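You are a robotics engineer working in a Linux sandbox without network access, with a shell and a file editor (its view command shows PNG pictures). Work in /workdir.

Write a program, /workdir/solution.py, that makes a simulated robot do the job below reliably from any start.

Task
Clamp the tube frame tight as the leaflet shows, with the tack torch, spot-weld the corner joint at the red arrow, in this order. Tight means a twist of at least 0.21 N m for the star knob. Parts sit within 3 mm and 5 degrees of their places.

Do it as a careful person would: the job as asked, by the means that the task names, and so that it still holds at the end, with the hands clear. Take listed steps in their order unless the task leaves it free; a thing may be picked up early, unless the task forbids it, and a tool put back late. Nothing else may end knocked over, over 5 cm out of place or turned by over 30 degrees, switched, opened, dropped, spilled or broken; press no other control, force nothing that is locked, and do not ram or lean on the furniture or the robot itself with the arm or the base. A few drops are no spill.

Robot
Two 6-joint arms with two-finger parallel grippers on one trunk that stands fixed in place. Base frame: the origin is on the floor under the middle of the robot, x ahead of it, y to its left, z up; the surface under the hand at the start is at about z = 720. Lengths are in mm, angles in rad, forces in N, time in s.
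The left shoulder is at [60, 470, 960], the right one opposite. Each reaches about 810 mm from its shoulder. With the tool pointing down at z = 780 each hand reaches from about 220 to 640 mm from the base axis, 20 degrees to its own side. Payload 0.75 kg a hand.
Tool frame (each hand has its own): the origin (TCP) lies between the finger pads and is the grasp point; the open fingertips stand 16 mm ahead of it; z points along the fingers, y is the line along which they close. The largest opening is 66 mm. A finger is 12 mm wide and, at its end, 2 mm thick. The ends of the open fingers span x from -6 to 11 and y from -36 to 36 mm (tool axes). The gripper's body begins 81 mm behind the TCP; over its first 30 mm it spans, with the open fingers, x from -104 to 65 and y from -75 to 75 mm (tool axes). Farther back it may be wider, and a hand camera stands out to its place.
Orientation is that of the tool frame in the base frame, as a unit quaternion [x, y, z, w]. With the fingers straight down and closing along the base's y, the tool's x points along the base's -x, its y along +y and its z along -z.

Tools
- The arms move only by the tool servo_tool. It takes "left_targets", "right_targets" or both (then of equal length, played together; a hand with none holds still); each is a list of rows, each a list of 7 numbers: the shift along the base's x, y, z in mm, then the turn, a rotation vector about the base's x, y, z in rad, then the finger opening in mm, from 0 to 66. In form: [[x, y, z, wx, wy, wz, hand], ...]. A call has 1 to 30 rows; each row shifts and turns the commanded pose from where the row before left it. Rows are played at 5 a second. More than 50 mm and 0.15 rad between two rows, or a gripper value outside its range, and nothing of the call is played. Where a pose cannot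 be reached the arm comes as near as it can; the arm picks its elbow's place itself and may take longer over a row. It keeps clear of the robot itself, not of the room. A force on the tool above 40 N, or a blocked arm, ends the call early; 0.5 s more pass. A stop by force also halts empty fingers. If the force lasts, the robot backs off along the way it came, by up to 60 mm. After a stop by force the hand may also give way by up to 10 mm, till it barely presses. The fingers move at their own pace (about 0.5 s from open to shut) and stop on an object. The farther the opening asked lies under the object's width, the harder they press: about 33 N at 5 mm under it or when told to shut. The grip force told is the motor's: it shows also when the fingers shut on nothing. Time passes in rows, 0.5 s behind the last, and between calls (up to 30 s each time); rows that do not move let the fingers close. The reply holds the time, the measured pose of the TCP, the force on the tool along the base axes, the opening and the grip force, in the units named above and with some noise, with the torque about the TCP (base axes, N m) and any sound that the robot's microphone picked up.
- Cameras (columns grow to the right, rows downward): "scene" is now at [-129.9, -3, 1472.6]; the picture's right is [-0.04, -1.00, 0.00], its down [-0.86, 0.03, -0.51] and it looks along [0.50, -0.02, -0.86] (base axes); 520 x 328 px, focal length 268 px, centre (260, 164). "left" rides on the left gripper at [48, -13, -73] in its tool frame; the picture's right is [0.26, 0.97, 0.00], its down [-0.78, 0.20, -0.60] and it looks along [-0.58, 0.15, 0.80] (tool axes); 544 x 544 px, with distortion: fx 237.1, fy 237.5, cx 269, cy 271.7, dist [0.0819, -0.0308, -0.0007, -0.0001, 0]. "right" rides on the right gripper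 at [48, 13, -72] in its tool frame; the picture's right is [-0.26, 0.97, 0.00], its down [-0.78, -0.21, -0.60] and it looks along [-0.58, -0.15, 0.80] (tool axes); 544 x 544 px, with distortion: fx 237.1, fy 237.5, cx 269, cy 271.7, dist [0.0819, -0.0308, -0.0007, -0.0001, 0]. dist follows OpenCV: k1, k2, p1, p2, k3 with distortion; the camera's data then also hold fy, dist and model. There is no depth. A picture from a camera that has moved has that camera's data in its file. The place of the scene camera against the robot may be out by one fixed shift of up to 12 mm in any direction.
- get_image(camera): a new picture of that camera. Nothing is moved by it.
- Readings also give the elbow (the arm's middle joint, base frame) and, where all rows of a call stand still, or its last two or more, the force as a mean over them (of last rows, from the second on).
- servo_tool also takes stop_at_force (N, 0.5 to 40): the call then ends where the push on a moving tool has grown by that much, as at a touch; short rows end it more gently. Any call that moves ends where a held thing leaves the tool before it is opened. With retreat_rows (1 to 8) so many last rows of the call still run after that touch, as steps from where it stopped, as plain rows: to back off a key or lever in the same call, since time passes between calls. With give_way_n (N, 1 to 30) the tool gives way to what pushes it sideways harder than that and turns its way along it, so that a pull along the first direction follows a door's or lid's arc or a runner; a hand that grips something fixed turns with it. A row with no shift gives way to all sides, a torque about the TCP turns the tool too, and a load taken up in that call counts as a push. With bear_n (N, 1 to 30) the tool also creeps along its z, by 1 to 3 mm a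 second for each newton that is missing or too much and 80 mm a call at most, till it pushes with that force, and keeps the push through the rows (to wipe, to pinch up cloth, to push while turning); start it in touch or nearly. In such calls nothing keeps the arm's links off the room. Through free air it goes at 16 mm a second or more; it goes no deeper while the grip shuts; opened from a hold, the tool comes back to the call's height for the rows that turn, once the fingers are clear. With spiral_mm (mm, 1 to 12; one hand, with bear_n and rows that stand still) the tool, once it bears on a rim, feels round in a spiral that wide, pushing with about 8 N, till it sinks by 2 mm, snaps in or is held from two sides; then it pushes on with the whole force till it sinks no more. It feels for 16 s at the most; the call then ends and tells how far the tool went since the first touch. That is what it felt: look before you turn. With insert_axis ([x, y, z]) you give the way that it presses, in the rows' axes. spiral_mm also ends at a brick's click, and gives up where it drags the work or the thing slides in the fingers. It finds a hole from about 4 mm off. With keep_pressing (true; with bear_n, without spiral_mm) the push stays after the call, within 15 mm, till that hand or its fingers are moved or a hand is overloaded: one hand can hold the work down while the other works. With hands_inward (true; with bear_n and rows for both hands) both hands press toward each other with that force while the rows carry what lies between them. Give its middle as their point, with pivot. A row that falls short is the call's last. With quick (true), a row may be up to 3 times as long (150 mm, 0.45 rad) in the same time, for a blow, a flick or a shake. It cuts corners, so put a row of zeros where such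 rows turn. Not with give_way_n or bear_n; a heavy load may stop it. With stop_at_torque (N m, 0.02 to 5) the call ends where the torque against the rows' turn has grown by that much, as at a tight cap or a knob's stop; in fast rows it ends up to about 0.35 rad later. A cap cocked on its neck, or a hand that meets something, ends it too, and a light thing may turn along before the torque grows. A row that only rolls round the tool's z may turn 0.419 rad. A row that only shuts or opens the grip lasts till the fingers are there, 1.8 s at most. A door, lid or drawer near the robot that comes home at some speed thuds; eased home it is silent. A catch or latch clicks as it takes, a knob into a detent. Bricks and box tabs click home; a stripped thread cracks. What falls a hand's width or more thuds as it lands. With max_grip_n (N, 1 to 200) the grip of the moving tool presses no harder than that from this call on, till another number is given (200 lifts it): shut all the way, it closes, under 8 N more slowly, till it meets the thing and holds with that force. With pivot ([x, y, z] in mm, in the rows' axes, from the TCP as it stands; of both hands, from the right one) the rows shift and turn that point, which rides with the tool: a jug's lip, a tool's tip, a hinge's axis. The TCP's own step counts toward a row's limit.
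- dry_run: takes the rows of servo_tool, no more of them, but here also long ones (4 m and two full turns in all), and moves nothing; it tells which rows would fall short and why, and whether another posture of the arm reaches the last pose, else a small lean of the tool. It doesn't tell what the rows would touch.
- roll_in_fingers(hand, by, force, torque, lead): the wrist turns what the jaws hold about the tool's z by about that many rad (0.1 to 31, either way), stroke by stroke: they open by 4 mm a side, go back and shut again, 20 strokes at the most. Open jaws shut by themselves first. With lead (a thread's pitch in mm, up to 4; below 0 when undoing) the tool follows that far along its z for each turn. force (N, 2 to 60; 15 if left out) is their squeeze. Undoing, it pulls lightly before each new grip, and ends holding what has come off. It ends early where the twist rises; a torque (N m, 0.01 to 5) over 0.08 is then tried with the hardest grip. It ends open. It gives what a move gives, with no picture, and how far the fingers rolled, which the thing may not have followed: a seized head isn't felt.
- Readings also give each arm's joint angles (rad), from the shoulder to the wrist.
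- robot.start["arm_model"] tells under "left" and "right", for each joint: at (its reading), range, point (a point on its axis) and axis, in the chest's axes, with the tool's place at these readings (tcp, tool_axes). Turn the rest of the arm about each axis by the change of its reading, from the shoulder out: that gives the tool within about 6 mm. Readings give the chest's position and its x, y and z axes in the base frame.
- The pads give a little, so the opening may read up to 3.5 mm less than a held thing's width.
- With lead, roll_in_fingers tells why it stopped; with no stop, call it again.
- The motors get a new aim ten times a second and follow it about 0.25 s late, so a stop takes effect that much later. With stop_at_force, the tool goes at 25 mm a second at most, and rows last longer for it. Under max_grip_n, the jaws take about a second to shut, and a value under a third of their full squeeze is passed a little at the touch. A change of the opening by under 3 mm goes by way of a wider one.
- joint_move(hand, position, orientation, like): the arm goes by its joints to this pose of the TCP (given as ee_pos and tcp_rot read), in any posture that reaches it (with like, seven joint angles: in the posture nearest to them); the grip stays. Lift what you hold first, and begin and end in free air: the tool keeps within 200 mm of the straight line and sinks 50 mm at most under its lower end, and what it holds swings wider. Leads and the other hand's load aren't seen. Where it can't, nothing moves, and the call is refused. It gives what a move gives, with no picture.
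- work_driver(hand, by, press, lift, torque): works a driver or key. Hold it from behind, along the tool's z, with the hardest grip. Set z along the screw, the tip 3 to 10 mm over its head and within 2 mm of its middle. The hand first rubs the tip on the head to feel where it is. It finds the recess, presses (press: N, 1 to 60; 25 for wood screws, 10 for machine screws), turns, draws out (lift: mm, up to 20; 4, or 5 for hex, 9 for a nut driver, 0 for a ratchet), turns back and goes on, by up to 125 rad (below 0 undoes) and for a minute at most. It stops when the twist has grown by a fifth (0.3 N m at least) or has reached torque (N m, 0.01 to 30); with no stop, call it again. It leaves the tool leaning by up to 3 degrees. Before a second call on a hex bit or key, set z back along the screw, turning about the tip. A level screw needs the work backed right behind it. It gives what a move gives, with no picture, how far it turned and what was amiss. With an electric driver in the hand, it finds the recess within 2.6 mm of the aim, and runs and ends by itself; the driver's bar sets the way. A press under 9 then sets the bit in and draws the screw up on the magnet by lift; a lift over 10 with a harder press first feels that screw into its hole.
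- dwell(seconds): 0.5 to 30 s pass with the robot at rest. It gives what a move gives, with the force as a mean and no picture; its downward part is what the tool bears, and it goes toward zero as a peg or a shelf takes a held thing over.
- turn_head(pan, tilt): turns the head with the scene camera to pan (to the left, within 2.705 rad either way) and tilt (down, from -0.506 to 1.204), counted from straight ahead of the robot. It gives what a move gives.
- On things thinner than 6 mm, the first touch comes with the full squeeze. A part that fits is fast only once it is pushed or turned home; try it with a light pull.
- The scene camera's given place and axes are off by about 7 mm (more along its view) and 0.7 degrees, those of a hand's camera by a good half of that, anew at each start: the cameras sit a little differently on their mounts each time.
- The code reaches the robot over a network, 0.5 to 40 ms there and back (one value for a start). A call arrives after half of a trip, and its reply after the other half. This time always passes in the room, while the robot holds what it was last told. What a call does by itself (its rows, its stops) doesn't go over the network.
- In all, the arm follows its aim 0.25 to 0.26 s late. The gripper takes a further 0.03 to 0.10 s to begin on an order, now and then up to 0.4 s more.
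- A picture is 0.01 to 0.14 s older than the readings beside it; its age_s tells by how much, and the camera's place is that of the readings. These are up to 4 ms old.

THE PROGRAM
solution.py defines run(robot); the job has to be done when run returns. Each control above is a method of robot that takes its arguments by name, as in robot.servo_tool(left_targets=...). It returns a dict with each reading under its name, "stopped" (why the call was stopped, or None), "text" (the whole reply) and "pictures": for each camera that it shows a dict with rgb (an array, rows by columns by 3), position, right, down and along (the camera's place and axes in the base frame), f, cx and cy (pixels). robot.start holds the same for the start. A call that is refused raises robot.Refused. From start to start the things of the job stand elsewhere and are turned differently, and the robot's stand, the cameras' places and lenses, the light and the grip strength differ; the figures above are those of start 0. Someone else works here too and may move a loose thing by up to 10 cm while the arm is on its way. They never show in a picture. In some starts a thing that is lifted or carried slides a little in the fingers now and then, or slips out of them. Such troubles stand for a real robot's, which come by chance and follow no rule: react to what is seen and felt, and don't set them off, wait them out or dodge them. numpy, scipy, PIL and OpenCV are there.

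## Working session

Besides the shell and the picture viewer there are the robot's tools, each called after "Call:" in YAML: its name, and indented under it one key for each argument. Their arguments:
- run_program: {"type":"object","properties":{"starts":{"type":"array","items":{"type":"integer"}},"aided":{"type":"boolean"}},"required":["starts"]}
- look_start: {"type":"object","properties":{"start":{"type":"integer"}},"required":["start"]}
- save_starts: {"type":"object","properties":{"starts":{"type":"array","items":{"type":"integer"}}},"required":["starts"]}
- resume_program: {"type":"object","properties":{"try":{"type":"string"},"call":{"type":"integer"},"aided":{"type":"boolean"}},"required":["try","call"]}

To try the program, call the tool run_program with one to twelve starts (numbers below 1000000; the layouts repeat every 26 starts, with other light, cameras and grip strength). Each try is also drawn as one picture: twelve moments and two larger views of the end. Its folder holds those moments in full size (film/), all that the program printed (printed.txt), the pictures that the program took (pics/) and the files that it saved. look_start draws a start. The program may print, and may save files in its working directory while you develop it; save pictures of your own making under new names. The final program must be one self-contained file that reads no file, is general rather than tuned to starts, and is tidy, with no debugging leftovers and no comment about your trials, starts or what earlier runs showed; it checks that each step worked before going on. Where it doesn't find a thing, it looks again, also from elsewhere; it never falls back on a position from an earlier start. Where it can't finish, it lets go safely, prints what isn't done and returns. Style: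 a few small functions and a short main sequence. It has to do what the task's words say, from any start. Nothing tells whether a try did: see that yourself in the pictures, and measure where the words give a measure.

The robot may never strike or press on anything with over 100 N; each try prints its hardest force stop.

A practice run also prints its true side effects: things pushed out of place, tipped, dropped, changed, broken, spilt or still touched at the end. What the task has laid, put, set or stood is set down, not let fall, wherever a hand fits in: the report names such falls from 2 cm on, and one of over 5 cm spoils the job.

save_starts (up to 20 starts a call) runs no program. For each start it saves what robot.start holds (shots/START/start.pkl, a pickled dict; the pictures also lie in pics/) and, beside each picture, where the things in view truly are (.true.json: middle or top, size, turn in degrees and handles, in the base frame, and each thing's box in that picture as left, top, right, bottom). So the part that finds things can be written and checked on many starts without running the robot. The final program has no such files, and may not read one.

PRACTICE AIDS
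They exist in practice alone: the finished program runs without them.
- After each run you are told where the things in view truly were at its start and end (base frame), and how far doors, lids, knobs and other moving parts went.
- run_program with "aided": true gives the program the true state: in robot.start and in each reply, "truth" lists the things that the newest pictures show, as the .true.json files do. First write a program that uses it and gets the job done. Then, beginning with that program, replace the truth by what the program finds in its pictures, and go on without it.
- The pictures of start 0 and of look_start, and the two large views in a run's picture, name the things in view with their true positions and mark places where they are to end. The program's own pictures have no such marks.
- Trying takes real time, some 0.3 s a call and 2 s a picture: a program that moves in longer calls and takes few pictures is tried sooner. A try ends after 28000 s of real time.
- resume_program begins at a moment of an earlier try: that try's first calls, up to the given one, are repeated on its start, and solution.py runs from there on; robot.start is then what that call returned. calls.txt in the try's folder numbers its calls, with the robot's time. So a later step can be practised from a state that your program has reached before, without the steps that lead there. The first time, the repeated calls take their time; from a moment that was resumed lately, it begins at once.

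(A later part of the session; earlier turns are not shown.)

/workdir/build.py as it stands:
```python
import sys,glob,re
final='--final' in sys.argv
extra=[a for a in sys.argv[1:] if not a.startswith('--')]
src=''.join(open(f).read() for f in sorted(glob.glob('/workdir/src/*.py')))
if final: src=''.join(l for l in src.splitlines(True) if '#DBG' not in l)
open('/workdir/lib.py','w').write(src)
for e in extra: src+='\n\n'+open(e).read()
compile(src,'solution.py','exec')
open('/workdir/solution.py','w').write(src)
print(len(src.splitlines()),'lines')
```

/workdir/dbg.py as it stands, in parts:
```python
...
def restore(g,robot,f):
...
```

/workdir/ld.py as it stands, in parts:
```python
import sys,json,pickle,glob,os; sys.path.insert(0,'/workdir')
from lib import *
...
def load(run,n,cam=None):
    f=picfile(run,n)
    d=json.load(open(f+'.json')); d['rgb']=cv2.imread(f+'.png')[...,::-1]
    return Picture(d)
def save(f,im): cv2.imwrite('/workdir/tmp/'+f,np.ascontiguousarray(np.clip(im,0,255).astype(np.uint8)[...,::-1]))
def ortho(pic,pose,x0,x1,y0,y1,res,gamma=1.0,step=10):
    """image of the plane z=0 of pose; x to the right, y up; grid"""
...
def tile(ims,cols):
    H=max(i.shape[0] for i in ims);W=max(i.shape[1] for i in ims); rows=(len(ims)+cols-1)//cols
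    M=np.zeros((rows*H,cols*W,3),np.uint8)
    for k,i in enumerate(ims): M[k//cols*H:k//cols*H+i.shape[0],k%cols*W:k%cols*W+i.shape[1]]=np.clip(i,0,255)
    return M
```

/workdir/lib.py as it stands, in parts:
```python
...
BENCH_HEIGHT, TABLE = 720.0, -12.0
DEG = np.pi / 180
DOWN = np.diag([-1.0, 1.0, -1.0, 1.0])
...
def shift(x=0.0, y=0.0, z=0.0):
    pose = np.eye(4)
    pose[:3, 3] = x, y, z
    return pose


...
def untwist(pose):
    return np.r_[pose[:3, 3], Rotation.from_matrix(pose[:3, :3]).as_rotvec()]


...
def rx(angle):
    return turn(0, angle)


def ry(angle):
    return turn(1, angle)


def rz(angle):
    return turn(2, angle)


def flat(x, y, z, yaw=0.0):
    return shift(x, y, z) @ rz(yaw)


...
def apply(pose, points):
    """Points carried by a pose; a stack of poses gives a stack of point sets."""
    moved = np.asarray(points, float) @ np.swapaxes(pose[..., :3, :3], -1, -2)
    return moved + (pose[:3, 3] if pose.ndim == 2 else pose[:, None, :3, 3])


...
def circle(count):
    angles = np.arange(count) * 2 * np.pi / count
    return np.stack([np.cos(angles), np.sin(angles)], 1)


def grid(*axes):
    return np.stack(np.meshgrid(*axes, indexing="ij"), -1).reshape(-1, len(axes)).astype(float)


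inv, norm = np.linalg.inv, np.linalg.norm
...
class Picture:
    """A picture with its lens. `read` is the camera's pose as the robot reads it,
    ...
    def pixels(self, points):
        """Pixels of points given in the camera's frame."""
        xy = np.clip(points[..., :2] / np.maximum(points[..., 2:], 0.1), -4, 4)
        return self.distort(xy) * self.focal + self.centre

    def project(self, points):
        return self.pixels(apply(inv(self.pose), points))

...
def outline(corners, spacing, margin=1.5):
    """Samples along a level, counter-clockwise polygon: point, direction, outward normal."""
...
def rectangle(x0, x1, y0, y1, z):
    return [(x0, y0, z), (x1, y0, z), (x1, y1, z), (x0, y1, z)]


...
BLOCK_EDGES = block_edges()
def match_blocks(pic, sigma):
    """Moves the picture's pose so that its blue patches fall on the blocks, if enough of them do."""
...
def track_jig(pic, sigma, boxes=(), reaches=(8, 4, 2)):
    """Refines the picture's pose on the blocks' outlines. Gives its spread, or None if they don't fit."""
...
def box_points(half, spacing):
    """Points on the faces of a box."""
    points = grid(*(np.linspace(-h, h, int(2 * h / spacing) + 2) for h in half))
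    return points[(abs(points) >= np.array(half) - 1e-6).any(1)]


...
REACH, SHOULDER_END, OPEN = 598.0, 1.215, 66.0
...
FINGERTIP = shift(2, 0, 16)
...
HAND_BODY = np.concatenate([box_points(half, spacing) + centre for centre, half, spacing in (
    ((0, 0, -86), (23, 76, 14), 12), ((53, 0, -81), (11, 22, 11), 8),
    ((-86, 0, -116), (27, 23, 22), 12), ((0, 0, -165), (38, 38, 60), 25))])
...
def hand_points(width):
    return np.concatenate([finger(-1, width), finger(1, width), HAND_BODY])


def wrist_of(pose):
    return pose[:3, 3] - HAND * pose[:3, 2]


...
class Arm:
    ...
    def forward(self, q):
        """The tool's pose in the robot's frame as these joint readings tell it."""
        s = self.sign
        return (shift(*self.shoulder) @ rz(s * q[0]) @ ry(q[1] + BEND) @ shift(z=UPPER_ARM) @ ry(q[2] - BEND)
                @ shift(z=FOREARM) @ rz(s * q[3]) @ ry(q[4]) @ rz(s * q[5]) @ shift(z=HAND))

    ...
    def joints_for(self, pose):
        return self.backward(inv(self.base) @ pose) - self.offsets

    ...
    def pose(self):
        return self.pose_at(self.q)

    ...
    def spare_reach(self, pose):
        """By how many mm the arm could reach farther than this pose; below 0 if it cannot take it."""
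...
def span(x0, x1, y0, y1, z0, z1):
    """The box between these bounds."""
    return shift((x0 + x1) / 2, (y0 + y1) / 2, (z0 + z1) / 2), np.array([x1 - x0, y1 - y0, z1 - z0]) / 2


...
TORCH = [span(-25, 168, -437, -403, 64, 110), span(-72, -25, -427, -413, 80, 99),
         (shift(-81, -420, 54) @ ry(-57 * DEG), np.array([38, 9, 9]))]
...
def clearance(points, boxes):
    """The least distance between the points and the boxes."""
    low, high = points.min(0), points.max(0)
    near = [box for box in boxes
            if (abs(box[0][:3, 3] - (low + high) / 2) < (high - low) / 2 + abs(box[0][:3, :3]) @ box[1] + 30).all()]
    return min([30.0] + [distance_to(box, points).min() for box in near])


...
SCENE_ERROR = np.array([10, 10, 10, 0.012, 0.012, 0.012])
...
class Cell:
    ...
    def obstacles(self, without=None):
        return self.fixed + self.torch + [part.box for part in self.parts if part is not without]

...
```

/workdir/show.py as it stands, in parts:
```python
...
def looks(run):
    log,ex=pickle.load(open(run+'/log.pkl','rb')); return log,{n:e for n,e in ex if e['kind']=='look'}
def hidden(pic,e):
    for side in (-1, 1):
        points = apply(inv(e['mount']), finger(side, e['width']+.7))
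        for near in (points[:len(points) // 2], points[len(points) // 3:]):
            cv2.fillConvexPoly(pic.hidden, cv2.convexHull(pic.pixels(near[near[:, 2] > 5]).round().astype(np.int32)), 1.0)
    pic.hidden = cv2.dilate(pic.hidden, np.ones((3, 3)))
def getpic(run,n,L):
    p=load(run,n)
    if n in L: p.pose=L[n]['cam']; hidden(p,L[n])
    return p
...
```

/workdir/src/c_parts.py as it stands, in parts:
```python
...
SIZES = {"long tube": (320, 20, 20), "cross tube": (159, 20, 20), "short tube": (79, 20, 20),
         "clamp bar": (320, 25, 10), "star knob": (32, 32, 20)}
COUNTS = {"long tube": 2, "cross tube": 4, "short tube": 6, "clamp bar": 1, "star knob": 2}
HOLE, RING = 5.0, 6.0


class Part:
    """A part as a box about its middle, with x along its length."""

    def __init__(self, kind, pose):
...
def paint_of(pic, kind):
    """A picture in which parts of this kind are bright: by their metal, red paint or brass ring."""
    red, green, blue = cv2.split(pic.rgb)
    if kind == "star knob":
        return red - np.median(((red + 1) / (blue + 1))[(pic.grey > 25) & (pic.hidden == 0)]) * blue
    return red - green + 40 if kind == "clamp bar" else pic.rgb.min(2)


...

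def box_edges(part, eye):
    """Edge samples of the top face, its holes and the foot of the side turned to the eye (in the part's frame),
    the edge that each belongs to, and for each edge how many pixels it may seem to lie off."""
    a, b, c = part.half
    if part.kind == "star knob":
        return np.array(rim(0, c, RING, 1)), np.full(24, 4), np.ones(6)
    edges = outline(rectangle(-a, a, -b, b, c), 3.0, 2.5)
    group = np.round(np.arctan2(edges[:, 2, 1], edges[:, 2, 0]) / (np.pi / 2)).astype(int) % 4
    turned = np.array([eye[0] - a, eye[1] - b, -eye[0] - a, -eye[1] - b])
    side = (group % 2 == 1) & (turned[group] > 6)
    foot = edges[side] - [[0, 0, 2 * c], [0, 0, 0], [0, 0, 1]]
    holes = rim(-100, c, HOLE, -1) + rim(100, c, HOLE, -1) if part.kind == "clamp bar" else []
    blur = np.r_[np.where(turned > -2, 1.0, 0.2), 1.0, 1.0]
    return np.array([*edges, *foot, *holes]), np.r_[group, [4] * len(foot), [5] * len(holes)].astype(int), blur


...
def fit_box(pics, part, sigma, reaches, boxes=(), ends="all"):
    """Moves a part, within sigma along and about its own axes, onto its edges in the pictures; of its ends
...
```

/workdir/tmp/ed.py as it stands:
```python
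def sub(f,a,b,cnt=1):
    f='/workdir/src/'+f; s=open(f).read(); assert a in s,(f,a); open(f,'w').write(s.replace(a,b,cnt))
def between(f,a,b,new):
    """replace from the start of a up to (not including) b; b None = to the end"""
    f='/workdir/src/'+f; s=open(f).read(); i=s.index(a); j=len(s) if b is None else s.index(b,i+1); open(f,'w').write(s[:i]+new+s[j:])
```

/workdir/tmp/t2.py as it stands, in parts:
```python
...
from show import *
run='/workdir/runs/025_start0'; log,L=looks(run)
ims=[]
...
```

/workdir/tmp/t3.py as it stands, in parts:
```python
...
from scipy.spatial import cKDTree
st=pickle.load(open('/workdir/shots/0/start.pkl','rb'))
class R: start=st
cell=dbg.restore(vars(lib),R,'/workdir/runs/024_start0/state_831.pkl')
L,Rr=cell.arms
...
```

```bash
cd /workdir && cat > tmp/t4.py <<'E'
import sys; sys.path.insert(0,'/workdir')
from ld import *
import dbg, lib
from scipy.spatial import cKDTree
st=pickle.load(open('/workdir/shots/0/start.pkl','rb'))
class R: start=st
cell=dbg.restore(vars(lib),R,'/workdir/runs/024_start0/state_831.pkl')
L,Rr=cell.arms
b0=[a.fitted_base for a in cell.arms]
TB=[(inv(flat(60,-420,91))@p,h) for p,h in TORCH[1:]]+[span(-65,65,-16,16,-18,18),span(65,150,-10,10,-10,10)]
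cell.torch=[]
boxes=cell.obstacles()
ax=np.array([-np.cos(55*DEG),0,-np.sin(55*DEG)]); aim=np.array([-156,0,-59])+12.5*ax
def poke(side,alpha,beta,roll): return shift(-22,0,-25)@rz(-side*alpha*DEG)@rx(side*(90-beta)*DEG)@rz(roll*DEG)@shift(z=-16)
def pinch(side,alpha,roll,x=-14): return shift(x,0,-1)@rz(-side*alpha*DEG)@rx(side*np.pi/2)@rz(roll*DEG)@shift(z=-12)
def grasp_of(g,l): return shift(g,0,-10)@ry(-l*DEG)@DOWN@inv(FINGERTIP)
def spare(self,pose):
    distance = norm(wrist_of(pose) - self.root)
    if not 200 < distance < REACH + 4: return -1.0
    q = self.joints_for(pose)
    if abs(q[3]) > 2.3 or not 0.35 < q[4] < 2.1 or abs(q[5]) > 2.92: return -1.0
    return min(REACH - distance, REACH - norm(wrist_of(self.forward(q)) - self.shoulder), 450 * (SHOULDER_END - q[1]))
JS=[(515,-110),(515,-60),(465,-110),(465,-60),(515,-10),(415,-10),(465,40),(465,-10),(415,40)]
mode=sys.argv[1]
out=[]
if mode=='poke':
    fam=[((al,be,side,ro),poke(side,al,be,ro),0,grasp_of(-15,0)) for al in (30,45,60) for be in (22,) for side in (1,-1) for ro in (0,90,180,270)]
else:
    fam=[((al,side,ro),pinch(side,al,ro),56,grasp_of(-32,30)) for al in (45,60) for side in (1,-1) for ro in (0,180)]
for key,P0,w,grasp in fam:
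  hp=apply(P0,hand_points(w)); hh=cKDTree(apply(grasp,hand_points(32))).query(hp)[0].min(); ct=clearance(apply(P0,HAND_BODY),TB)
  if ct<8 or hh<8: continue
  side=key[-2]
  for th,ph in itertools.product((15,25,35,45,55),(0,10,20)):
    row=[]
    for J in JS:
        d=shift(465-J[0],-60-J[1]); L.base=d@b0[0]; Rr.base=d@b0[1]
        res=[]
        for psi in range(0,200,10):
            T=shift(-80,-150,20)@rz(psi*DEG)@rx(side*ph*DEG)@ry(-th*DEG)@shift(*-aim)
            P=T@P0
            sl=min(spare(L,P@shift(z=z)) for z in (0,-30))
            if sl<3: continue
            sr=min(Rr.spare_reach(shift(z=z)@T@grasp) for z in (0,30))
            if sr<5: continue
            c=clearance(apply(T,hp),boxes)
            res.append((round(min(sr,sl,c*3)),psi))
        if not res: break
        row.append(max(res))
    if len(row)>=3: out.append((min(r[0] for r in row[:3]),key,round(hh),round(ct),th,ph,row))
out.sort(key=lambda o:-o[0])
for o in out[:25]: print(o)
E
python3 tmp/t4.py poke > tmp/o1 & python3 tmp/t4.py pinch > tmp/o2; wait; cat tmp/o1; echo; cat tmp/o2
```

```text
(65, (60, 22, 1, 0), 13, 15, 35, 10, [(65, 110), (72, 120), (82, 110), (75, 120), (74, 70), (90, 70), (90, 70), (90, 70), (90, 70)])
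(65, (60, 22, 1, 180), 13, 15, 35, 10, [(65, 110), (72, 120), (82, 110), (90, 120), (74, 70), (90, 120), (90, 70), (90, 70), (90, 70)])
(65, (60, 22, 1, 270), 11, 20, 35, 10, [(65, 110), (72, 120), (82, 110), (90, 120), (74, 70), (90, 120), (90, 70), (90, 70), (90, 70)])
(61, (60, 22, -1, 0), 13, 15, 35, 20, [(61, 120), (90, 120), (75, 110), (90, 110), (90, 110), (90, 100), (90, 110), (90, 110), (90, 110)])
(61, (60, 22, -1, 90), 11, 20, 35, 20, [(61, 120), (90, 120), (75, 110), (90, 110), (90, 110), (90, 100), (90, 110), (90, 110), (90, 110)])
(61, (60, 22, -1, 180), 13, 15, 35, 20, [(61, 120), (90, 120), (75, 110), (90, 110), (90, 110), (90, 100), (90, 110), (90, 110), (90, 110)])
(60, (60, 22, -1, 0), 13, 15, 35, 10, [(60, 120), (90, 120), (68, 110), (90, 110), (90, 120), (90, 110), (90, 110), (90, 110), (90, 110)])
(60, (60, 22, -1, 90), 11, 20, 35, 10, [(60, 120), (90, 120), (68, 110), (90, 110), (90, 120), (90, 110), (90, 110), (90, 110), (90, 110)])
(60, (60, 22, -1, 180), 13, 15, 35, 10, [(60, 120), (90, 120), (68, 110), (90, 110), (90, 120), (90, 110), (90, 110), (90, 110), (90, 110)])
(59, (60, 22, -1, 0), 13, 15, 25, 20, [(59, 110), (90, 110), (87, 110), (90, 110), (90, 110), (90, 100), (90, 110), (90, 110), (90, 100)])
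(59, (60, 22, -1, 90), 11, 20, 25, 20, [(59, 110), (90, 110), (87, 110), (90, 110), (90, 110), (90, 100), (90, 110), (90, 110), (90, 100)])
(59, (60, 22, -1, 180), 13, 15, 25, 20, [(59, 110), (90, 110), (87, 110), (90, 110), (90, 110), (90, 100), (90, 110), (90, 110), (90, 100)])
(58, (60, 22, 1, 180), 13, 15, 35, 0, [(58, 110), (64, 70), (58, 110), (60, 60), (90, 70), (90, 60), (90, 60), (90, 60), (90, 60)])
(58, (60, 22, 1, 270), 11, 20, 35, 0, [(58, 110), (64, 70), (58, 110), (60, 60), (90, 70), (90, 60), (90, 60), (90, 60), (90, 60)])
(57, (60, 22, -1, 0), 13, 15, 35, 0, [(57, 120), (90, 120), (60, 110), (90, 110), (90, 120), (90, 110), (90, 110), (90, 110), (90, 110)])
(57, (60, 22, -1, 90), 11, 20, 35, 0, [(57, 120), (90, 120), (60, 110), (90, 110), (90, 120), (90, 110), (90, 110), (90, 110), (90, 110)])
(57, (60, 22, -1, 180), 13, 15, 35, 0, [(57, 120), (90, 120), (60, 110), (90, 110), (90, 120), (90, 110), (90, 110), (90, 110), (90, 110)])
(54, (45, 22, 1, 180), 13, 30, 35, 10, [(54, 100), (68, 110), (71, 100), (90, 100), (68, 60), (90, 100), (90, 60), (90, 60), (90, 50)])
(54, (45, 22, 1, 270), 11, 26, 35, 10, [(54, 100), (68, 110), (71, 100), (90, 100), (68, 60), (90, 100), (90, 60), (90, 60), (90, 50)])
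(51, (60, 22, -1, 0), 13, 15, 25, 10, [(51, 110), (86, 110), (80, 110), (86, 110), (86, 110), (85, 100), (86, 110), (86, 110), (86, 110)])
(51, (60, 22, -1, 90), 11, 20, 25, 10, [(51, 110), (88, 110), (80, 110), (90, 110), (90, 110), (90, 100), (90, 110), (90, 110), (90, 110)])
(51, (60, 22, -1, 180), 13, 15, 25, 10, [(51, 110), (86, 110), (80, 110), (86, 110), (86, 110), (85, 100), (86, 110), (86, 110), (86, 110)])
(50, (45, 22, -1, 0), 13, 24, 35, 0, [(50, 130), (89, 130), (53, 120), (90, 120), (90, 130), (90, 120), (90, 120), (90, 120), (90, 120)])
(50, (45, 22, -1, 0), 13, 24, 35, 10, [(50, 130), (90, 130), (58, 120), (90, 120), (90, 130), (90, 120), (90, 120), (90, 120), (90, 120)])
(50, (45, 22, -1, 90), 11, 26, 35, 0, [(50, 130), (89, 130), (53, 120), (90, 120), (90, 130), (90, 120), (90, 120), (90, 120), (90, 120)])
```

```bash
cd /workdir && cat > tmp/t5.py <<'E'
import sys; sys.path.insert(0,'/workdir')
from show import *
import dbg, lib
st=pickle.load(open('/workdir/shots/0/start.pkl','rb'))
class R: start=st
cell=dbg.restore(vars(lib),R,'/workdir/runs/024_start0/state_831.pkl')
L,Rr=cell.arms
b0=[a.fitted_base for a in cell.arms]
NOZ=shift(-156,0,-59)@ry(35*DEG)
def poke(side,alpha,beta,roll): return shift(-22,0,-25)@rz(-side*alpha*DEG)@rx(side*(90-beta)*DEG)@rz(roll*DEG)@shift(z=-16)
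grasp=shift(-15,0,-10)@DOWN@inv(FINGERTIP)
p=load('/workdir/runs/025_start0',27)
ims=[]
cell.torch=[]
for side,psi in ((1,60),(1,100),(-1,125)):
  for ro in (0,90,180,270):
    T=flat(-80,-150,32.5,psi*DEG)@inv(NOZ); P=T@poke(side,50,22,ro)@shift(z=-45)
    p.pose=P@L.mount; p.hidden[:]=0; hidden(p,dict(mount=L.mount,width=0))
    im=np.zeros((544,544,3),np.uint8); im[p.hidden>0]=60
    def dots(X,c):
        X=apply(inv(p.pose),X); X=X[X[:,2]>10]
        for u,v in p.pixels(X): cv2.circle(im,(int(u),int(v)),1,c,-1)
    dots(BLOCK_EDGES[:,0],(0,90,255))
    for q in cell.parts: dots(apply(q.pose,q.points[q.points[:,2]>0]),(120,120,120))
    dots(apply(T,box_points(np.array([65,16,18]),5)),(0,255,255)); dots(apply(T@shift(-23,0,-23),box_points(np.array([13,6,4]),3)),(255,0,0))
    dots(apply(T@NOZ@shift(z=23),box_points(np.array([7,7,23]),3)),(255,150,0)); dots(apply(T@grasp,hand_points(32)),(0,150,0))
    qs=[]
    for J in [(515,-110),(515,-60),(465,-60),(415,40)]:
        L.base=shift(465-J[0],-60-J[1])@b0[0]; qs.append(L.joints_for(P@shift(z=45))[3:].round(1))
    print(side,psi,ro,*qs,round(clearance(apply(P@shift(z=45),hand_points(0)),cell.obstacles())),round(clearance(apply(P@shift(z=-50),hand_points(0)),cell.obstacles())))
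    cv2.putText(im,str((side,psi,ro)),(4,16),0,.6,(255,255,0),2); ims.append(cv2.resize(im,(400,400),interpolation=cv2.INTER_AREA))
save('a.png',tile(ims,4))
E
python3 tmp/t5.py
```

```text
1 60 0 [2.  0.6 2.3] [2.1 0.7 2.1] [2.3 0.8 1.9] [2.4 1.  1.6] 30 30
1 60 90 [2.  0.6 0.7] [2.1 0.7 0.5] [2.3 0.8 0.3] [2.4 1.  0. ] -2 24
1 60 180 [ 2.   0.6 -0.8] [ 2.1  0.7 -1.1] [ 2.3  0.8 -1.3] [ 2.4  1.  -1.5] 30 30
1 60 270 [ 2.   0.6 -2.4] [ 2.1  0.7 -2.6] [ 2.3  0.8 -2.8] [ 2.4  1.  -3.1] 30 30
1 100 0 [-2.3  0.6  0.6] [-2.5  0.7  0.8] [-2.4  0.8  0.8] [-2.5  1.1  1. ] -1 -7
1 100 90 [-2.3  0.6 -0.9] [-2.5  0.7 -0.8] [-2.4  0.8 -0.8] [-2.5  1.1 -0.6] 11 -1
1 100 180 [-2.3  0.6 -2.5] [-2.5  0.7 -2.3] [-2.4  0.8 -2.4] [-2.5  1.1 -2.2] 11 11
1 100 270 [-2.3  0.6  2.2] [-2.5  0.7  2.4] [-2.4  0.8  2.4] [-2.5  1.1  2.5] 11 6
-1 125 0 [ 2.1  0.7 -0.3] [ 2.2  0.9 -0.5] [ 2.3  0.9 -0.6] [ 2.4  1.1 -0.8] 30 30
-1 125 90 [ 2.1  0.7 -1.9] [ 2.2  0.9 -2. ] [ 2.3  0.9 -2.2] [ 2.4  1.1 -2.4] 30 30
-1 125 180 [2.1 0.7 2.8] [2.2 0.9 2.7] [2.3 0.9 2.5] [2.4 1.1 2.3] 30 30
-1 125 270 [2.1 0.7 1.2] [2.2 0.9 1.1] [2.3 0.9 1. ] [2.4 1.1 0.7] 30 30
```

View /workdir/tmp/a.png

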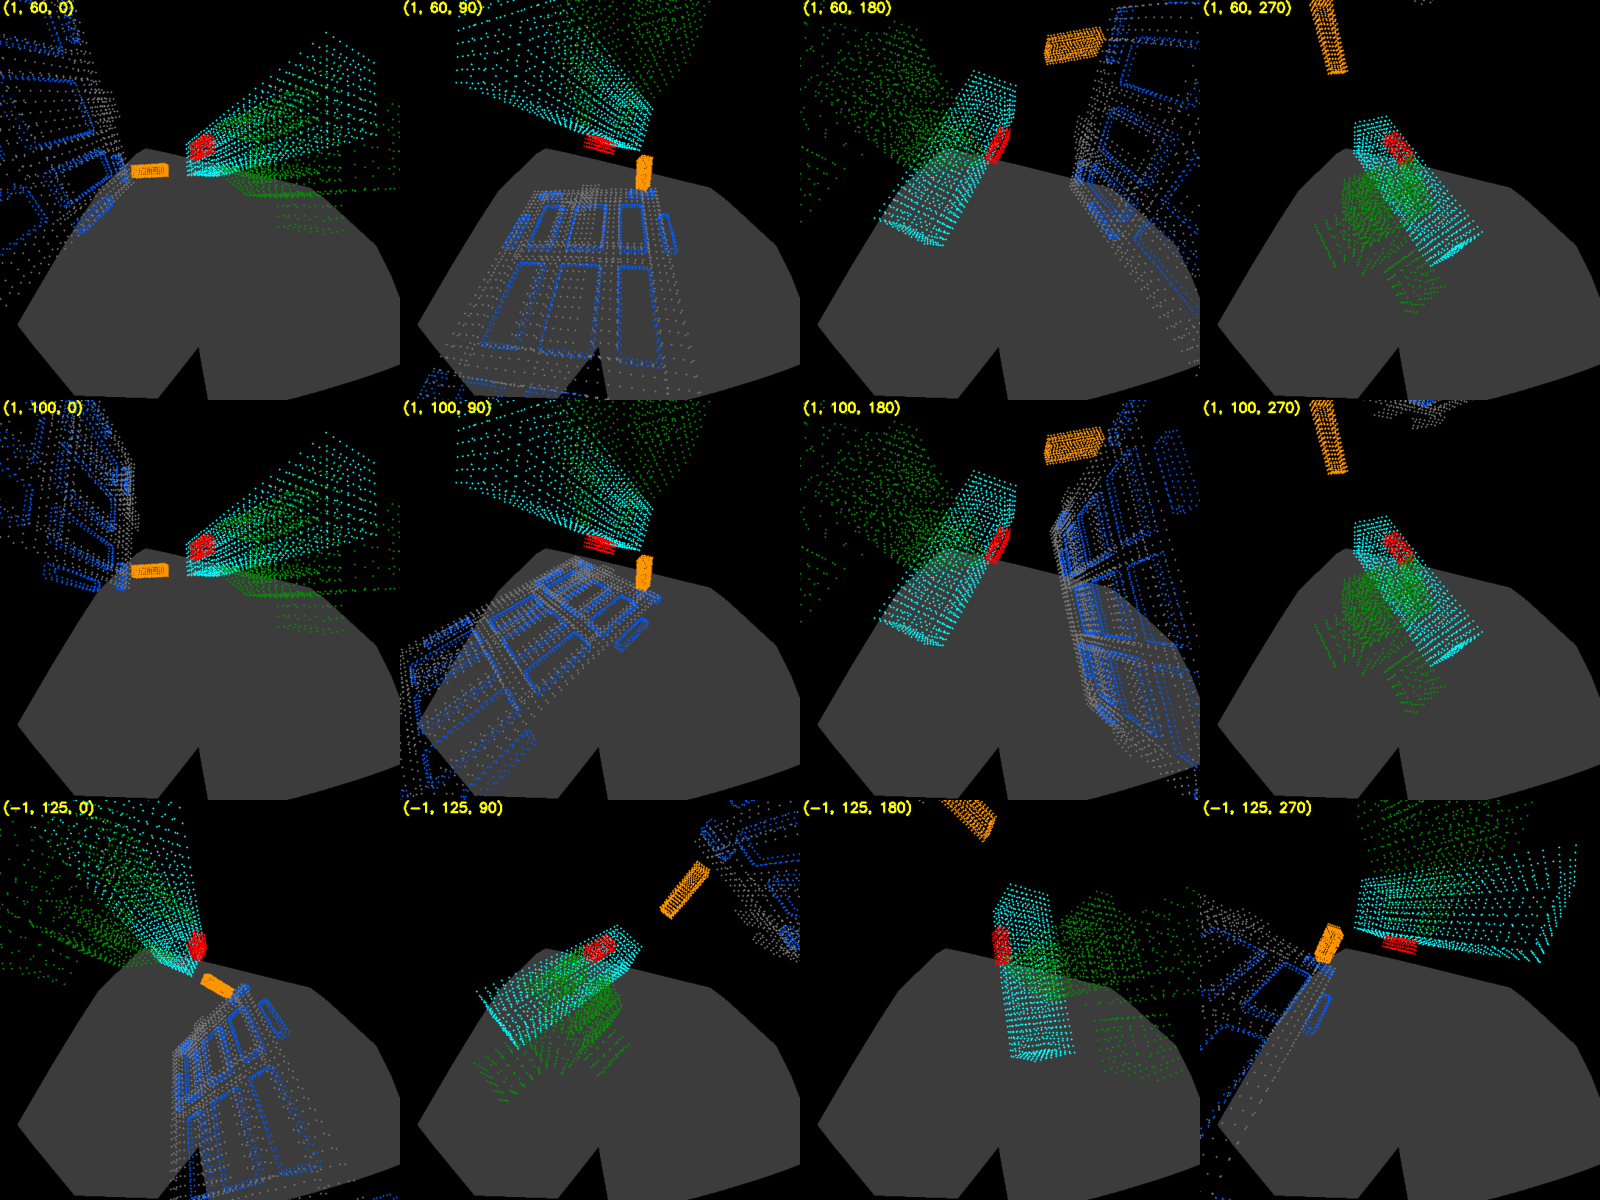

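```bash
cd /workdir && cp -r src tmp/src_0400 && cat > tmp/e1.py <<'E'
from ed import *
sub('c_parts.py','''"clamp bar": (320, 25, 10), "star knob": (32, 32, 20)}''','''"clamp bar": (320, 25, 10), "star knob": (32, 32, 20), "tack torch": (130, 32, 36), "nozzle": (46, 17, 17)}''')
sub('c_parts.py','''HOLE, RING = 5.0, 6.0
''','''HOLE, RING = 5.0, 6.0
NOZZLE = shift(-156, 0, -59) @ ry(-55 * DEG) @ shift(x=23)
ROUNDED = {"tack torch": np.array([corner + 5 * np.array([a * c, a * s, b]) for corner in grid((-60, 60), (-11, 11), (-13, 13))
                                   for a, b in circle(16) for c, s in circle(16)[:8]]),
           "nozzle": np.array([(x, *radius * way) for x, radius in ((-23, 6.3), (-12, 8.3), (23, 8.5)) for way in circle(32)])}
''')
sub('c_parts.py','''    """A picture in which parts of this kind are bright: by their metal, red paint or brass ring."""''','''    """A picture in which parts of this kind are bright: by their metal, colour or brass ring."""''')
sub('c_parts.py','''    return red - green + 40 if kind == "clamp bar" else pic.rgb.min(2)
''','''    return {"clamp bar": red - green + 40, "nozzle": red - green, "tack torch": blue - red}.get(kind, pic.rgb.min(2))
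''')
sub('c_parts.py','''def box_edges(part, eye):''','''def silhouette(points, eye):
    """Edge samples round a convex body as the eye sees it."""
    seen = (points - eye) @ np.linalg.svd(eye[None])[2].T
    hull = points[cv2.convexHull((seen[:, 1:] / seen[:, :1]).astype(np.float32), returnPoints=False)[:, 0]]
    hull = np.r_[hull, hull[:1]]
    way = np.r_[0, np.cumsum(norm(np.diff(hull, axis=0), axis=1))]
    ring = np.array([np.interp(np.arange(0, way[-1], 2.0), way, column) for column in hull.T]).T
    along = np.roll(ring, -1, 0) - np.roll(ring, 1, 0)
    out = np.cross(along, ring - eye)
    out *= np.sign((out * ring).sum(1, keepdims=True)) / norm(out, axis=1, keepdims=True)
    return np.stack([ring, along / norm(along, axis=1, keepdims=True), out], 1)


def box_edges(part, eye):''')
sub('c_parts.py','''    edges = outline(rectangle(-a, a, -b, b, c), 3.0, 2.5)
''','''    if part.kind in ROUNDED:
        edges = silhouette(ROUNDED[part.kind], eye)
        edges = edges[edges[:, 0, 0] < a - 2] if part.kind == "nozzle" else edges
        return edges, np.where(abs(edges[:, 2, 0]) > 0.3, 5, 4), np.full(6, 0.3)
    edges = outline(rectangle(-a, a, -b, b, c), 3.0, 2.5)
''')
E
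(cd tmp && python3 e1.py) && python3 build.py && cat > tmp/t6.py <<'E'
import sys; sys.path.insert(0,'/workdir')
from show import *
run='/workdir/runs/025_start0'; log,L=looks(run)
ims=[]
def crop(p,pt,k=4,w=60):
    c=p.project(pt.pose[:3,3]); u,v=(c-w).astype(int); 
    im=cv2.warpAffine(p.rgb,np.array([[k,0,-u*k+(k-1)/2],[0,k,-v*k+(k-1)/2]]),(2*w*k,2*w*k),flags=cv2.INTER_CUBIC).clip(0,255).astype(np.uint8)
    e=box_edges(pt,apply(inv(pt.pose),p.pose[:3,3]))[0][:,0]
    for x,y in (p.project(apply(pt.pose,e))-[u,v])*k+(k-1)/2: cv2.circle(im,(int(round(x)),int(round(y))),1,(0,255,0),-1)
    return cv2.resize(im[::-1,::-1],(400,400),interpolation=cv2.INTER_AREA)
T=flat(83,-149,88)
for ns in ((27,),(29,),(31,),(27,29,31)):
    ps=[getpic(run,n,L) for n in ns]; pt=Part('nozzle',T@NOZZLE)
    s=fit_box(ps,pt,np.array([5,5,5,1e-5,.03,.03]),(12,5,2,1.5)); print(ns,s,pt.info,apply(inv(T)@pt.pose,[-23,0,0]),untwist(inv(T@NOZZLE)@pt.pose)[3:]*57)
for p in ps: ims.append(crop(p,pt))
T=flat(60,-420,91)
for ns in ((2,),(4,),(8,),(2,4,8)):
    ps=[getpic(run,n,L) for n in ns]; pt=Part('nozzle',T@NOZZLE)
    s=fit_box(ps,pt,np.array([5,5,5,1e-5,.03,.03]),(12,5,2,1.5)); print(ns,s,pt.info,apply(inv(T)@pt.pose,[-23,0,0]),untwist(inv(T@NOZZLE)@pt.pose)[3:]*57)
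for p in ps: ims.append(crop(p,pt))
for ns in ((8,),(10,),(12,),(8,10,12)):
    ps=[getpic(run,n,L) for n in ns]; pt=Part('tack torch',T@shift(4,3,0))
    s=fit_box(ps,pt,np.array([10,10,4,1e-5,.06,.1]),(20,8,2)); print(ns,s,pt.info,untwist(inv(T)@pt.pose)*[1,1,1,57,57,57])
for p in ps: ims.append(crop(p,pt,2,170))
p=getpic(run,16,L); T=flat(58,-420,130); pt=Part('tack torch',T); s=fit_box([p],pt,np.array([1, 1, 0.3, 0.002, 0.01, 0.01]),(7,3,1.5)); print(s,pt.info,untwist(inv(T)@pt.pose)*[1,1,1,57,57,57]); ims.append(crop(p,pt,2,240))
save('a.png',tile(ims,4))
E
python3 tmp/t6.py
```

```text
1452 lines
(27,) 0.8409090909090909 (44, 37, 10, 7) [-154.81   -0.01  -59.37] [-0.   -0.75 -1.06]
(29,) 0.7777777777777778 (46, 38, 9, 5) [-155.84    0.9   -58.68] [ 0.   -1.75 -0.72]
(31,) 0.7 (44, 32, 10, 5) [-155.34    0.62  -59.36] [ 0.   -1.14 -0.8 ]
(27, 29, 31) 0.7724137931034483 (134, 104, 29, 16) [-155.66    1.02  -58.88] [-0.   -1.75 -0.95]
(2,) 0.6956521739130435 (46, 32, 9, 5) [-155.99    0.95  -58.83] [-0.   -0.96 -0.8 ]
(4,) 0.7 (44, 36, 10, 5) [-155.85    3.36  -58.39] [ 0.   -2.21 -0.61]
(8,) 0.2857142857142857 (49, 14, 6, 4) [-155.36   -0.55  -58.9 ] [-0.   -0.06 -0.24]
(2, 4, 8) 0.60431654676259 (139, 84, 25, 16) [-155.31   -0.26  -59.67] [ 0.   -2.07 -0.06]
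(8,) 0.9928057553956835 (139, 138, 49, 37) [ 0.17 -0.2  -0.15  0.   -0.47  0.15]
(10,) 0.96 (125, 120, 35, 24) [-1.61  0.26  0.62  0.   -1.84  0.31]
(12,) 0.6399999999999999 (125, 109, 35, 16) [ 0.05  0.21 -0.64  0.   -1.03  0.29]
(8, 10, 12) 0.9537275064267352 (389, 371, 119, 90) [-1.37  0.19 -0.03 -0.   -1.78  0.3 ]
0.7999999999999999 (76, 72, 21, 12) [-0.52  0.34 -0.63  0.02 -0.41  0.59]
```

View /workdir/tmp/a.png

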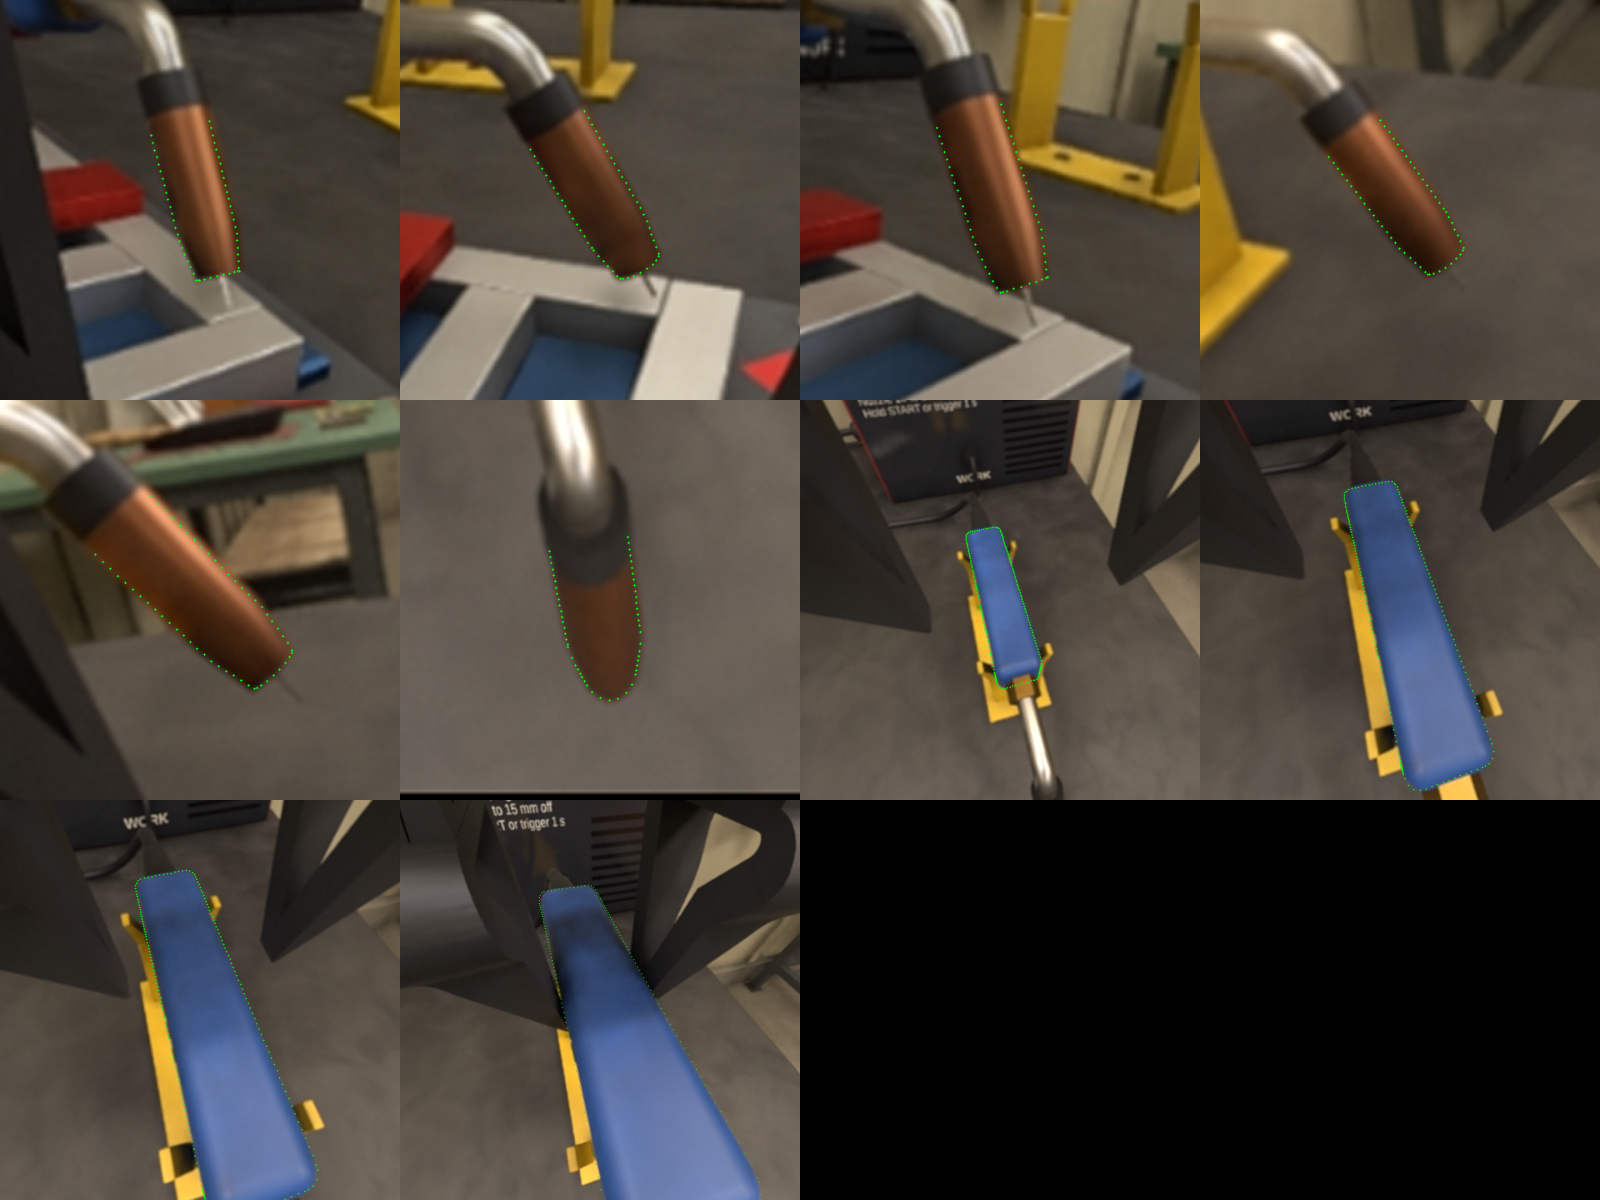

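```bash
cd /workdir && cat > tmp/e2.py <<'E'
from ed import *
sub('c_parts.py','''    return {"clamp bar": red - green + 40, "nozzle": red - green, "tack torch": blue - red}.get(kind, pic.rgb.min(2))
''','''    if kind == "nozzle":
        return 300 * (red - green) / (red + green + 60)
    return {"clamp bar": red - green + 40, "tack torch": blue - red}.get(kind, pic.rgb.min(2))
''')
sub('c_parts.py','ry(-55 * DEG)','ry(-56 * DEG)')
sub('c_parts.py','corner + 5 * np.array([a * c, a * s, b]) for corner in grid((-60, 60), (-11, 11), (-13, 13))','corner + 6 * np.array([a * c, a * s, b]) for corner in grid((-59, 59), (-10, 10), (-12, 12))')
E
(cd tmp && python3 e2.py) && python3 build.py && python3 tmp/t6.py; cat > tmp/t7.py <<'E'
import sys; sys.path.insert(0,'/workdir')
from ld import *
ims=[]
for s in range(26):
    st=pickle.load(open(f'/workdir/shots/{s}/start.pkl','rb'))
    p=Picture(st['pictures']['scene']); p.pose=shift(z=TABLE-BENCH_HEIGHT)@p.read
    ok=match_blocks(p,SCENE_ERROR) and track_jig(p,SCENE_ERROR,reaches=(3,2,1.5)) is not None
    ims.append(ortho(p,rz(-np.pi/2),-220,560,-170,260,2.5,0.8,step=1000)); cv2.putText(ims[-1],f'{s} {ok}',(4,160),0,.5,(255,255,0),1)
save('a.png',tile(ims,5))
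E
python3 tmp/t7.py
```

```text
1454 lines
(27,) 0.9772727272727273 (44, 43, 10, 10) [-156.26    0.5   -57.9 ] [ 0.   -0.48 -0.4 ]
(29,) 1.0 (45, 45, 10, 10) [-155.7     1.47  -58.16] [ 0.   -1.45 -0.48]
(31,) 1.0 (44, 44, 10, 9) [-156.42    2.09  -58.33] [-0.   -0.98 -0.55]
(27, 29, 31) 0.9924812030075187 (133, 132, 30, 28) [-155.26   -0.03  -59.  ] [-0.   -1.45 -0.17]
(2,) 1.0 (46, 46, 9, 9) [-156.      0.86  -58.41] [-0.   -0.95 -0.6 ]
(4,) 0.9090909090909091 (44, 40, 10, 10) [-156.3     4.29  -57.42] [ 0.   -1.3  -0.22]
(8,) 0.7959183673469388 (49, 39, 6, 6) [-155.07   -0.46  -58.49] [-0.   -0.01 -0.19]
(2, 4, 8) 0.8776978417266187 (139, 122, 25, 25) [-155.21   -0.44  -59.33] [ 0.   -1.46 -0.11]
(8,) 1.0 (137, 137, 49, 38) [-0.72 -0.18  1.09  0.   -0.65  0.12]
(10,) 0.975609756097561 (123, 120, 37, 28) [-1.7   0.24  1.33  0.   -1.9   0.31]
(12,) 0.7388888888888888 (123, 110, 36, 19) [ 0.12  0.17 -0.04  0.   -0.93  0.25]
(8, 10, 12) 0.9660574412532638 (383, 370, 122, 90) [-1.66  0.17  0.74 -0.   -1.85  0.3 ]
0.8909090909090909 (76, 74, 22, 14) [-0.26  0.23 -0.34  0.01 -0.26  0.59]
```

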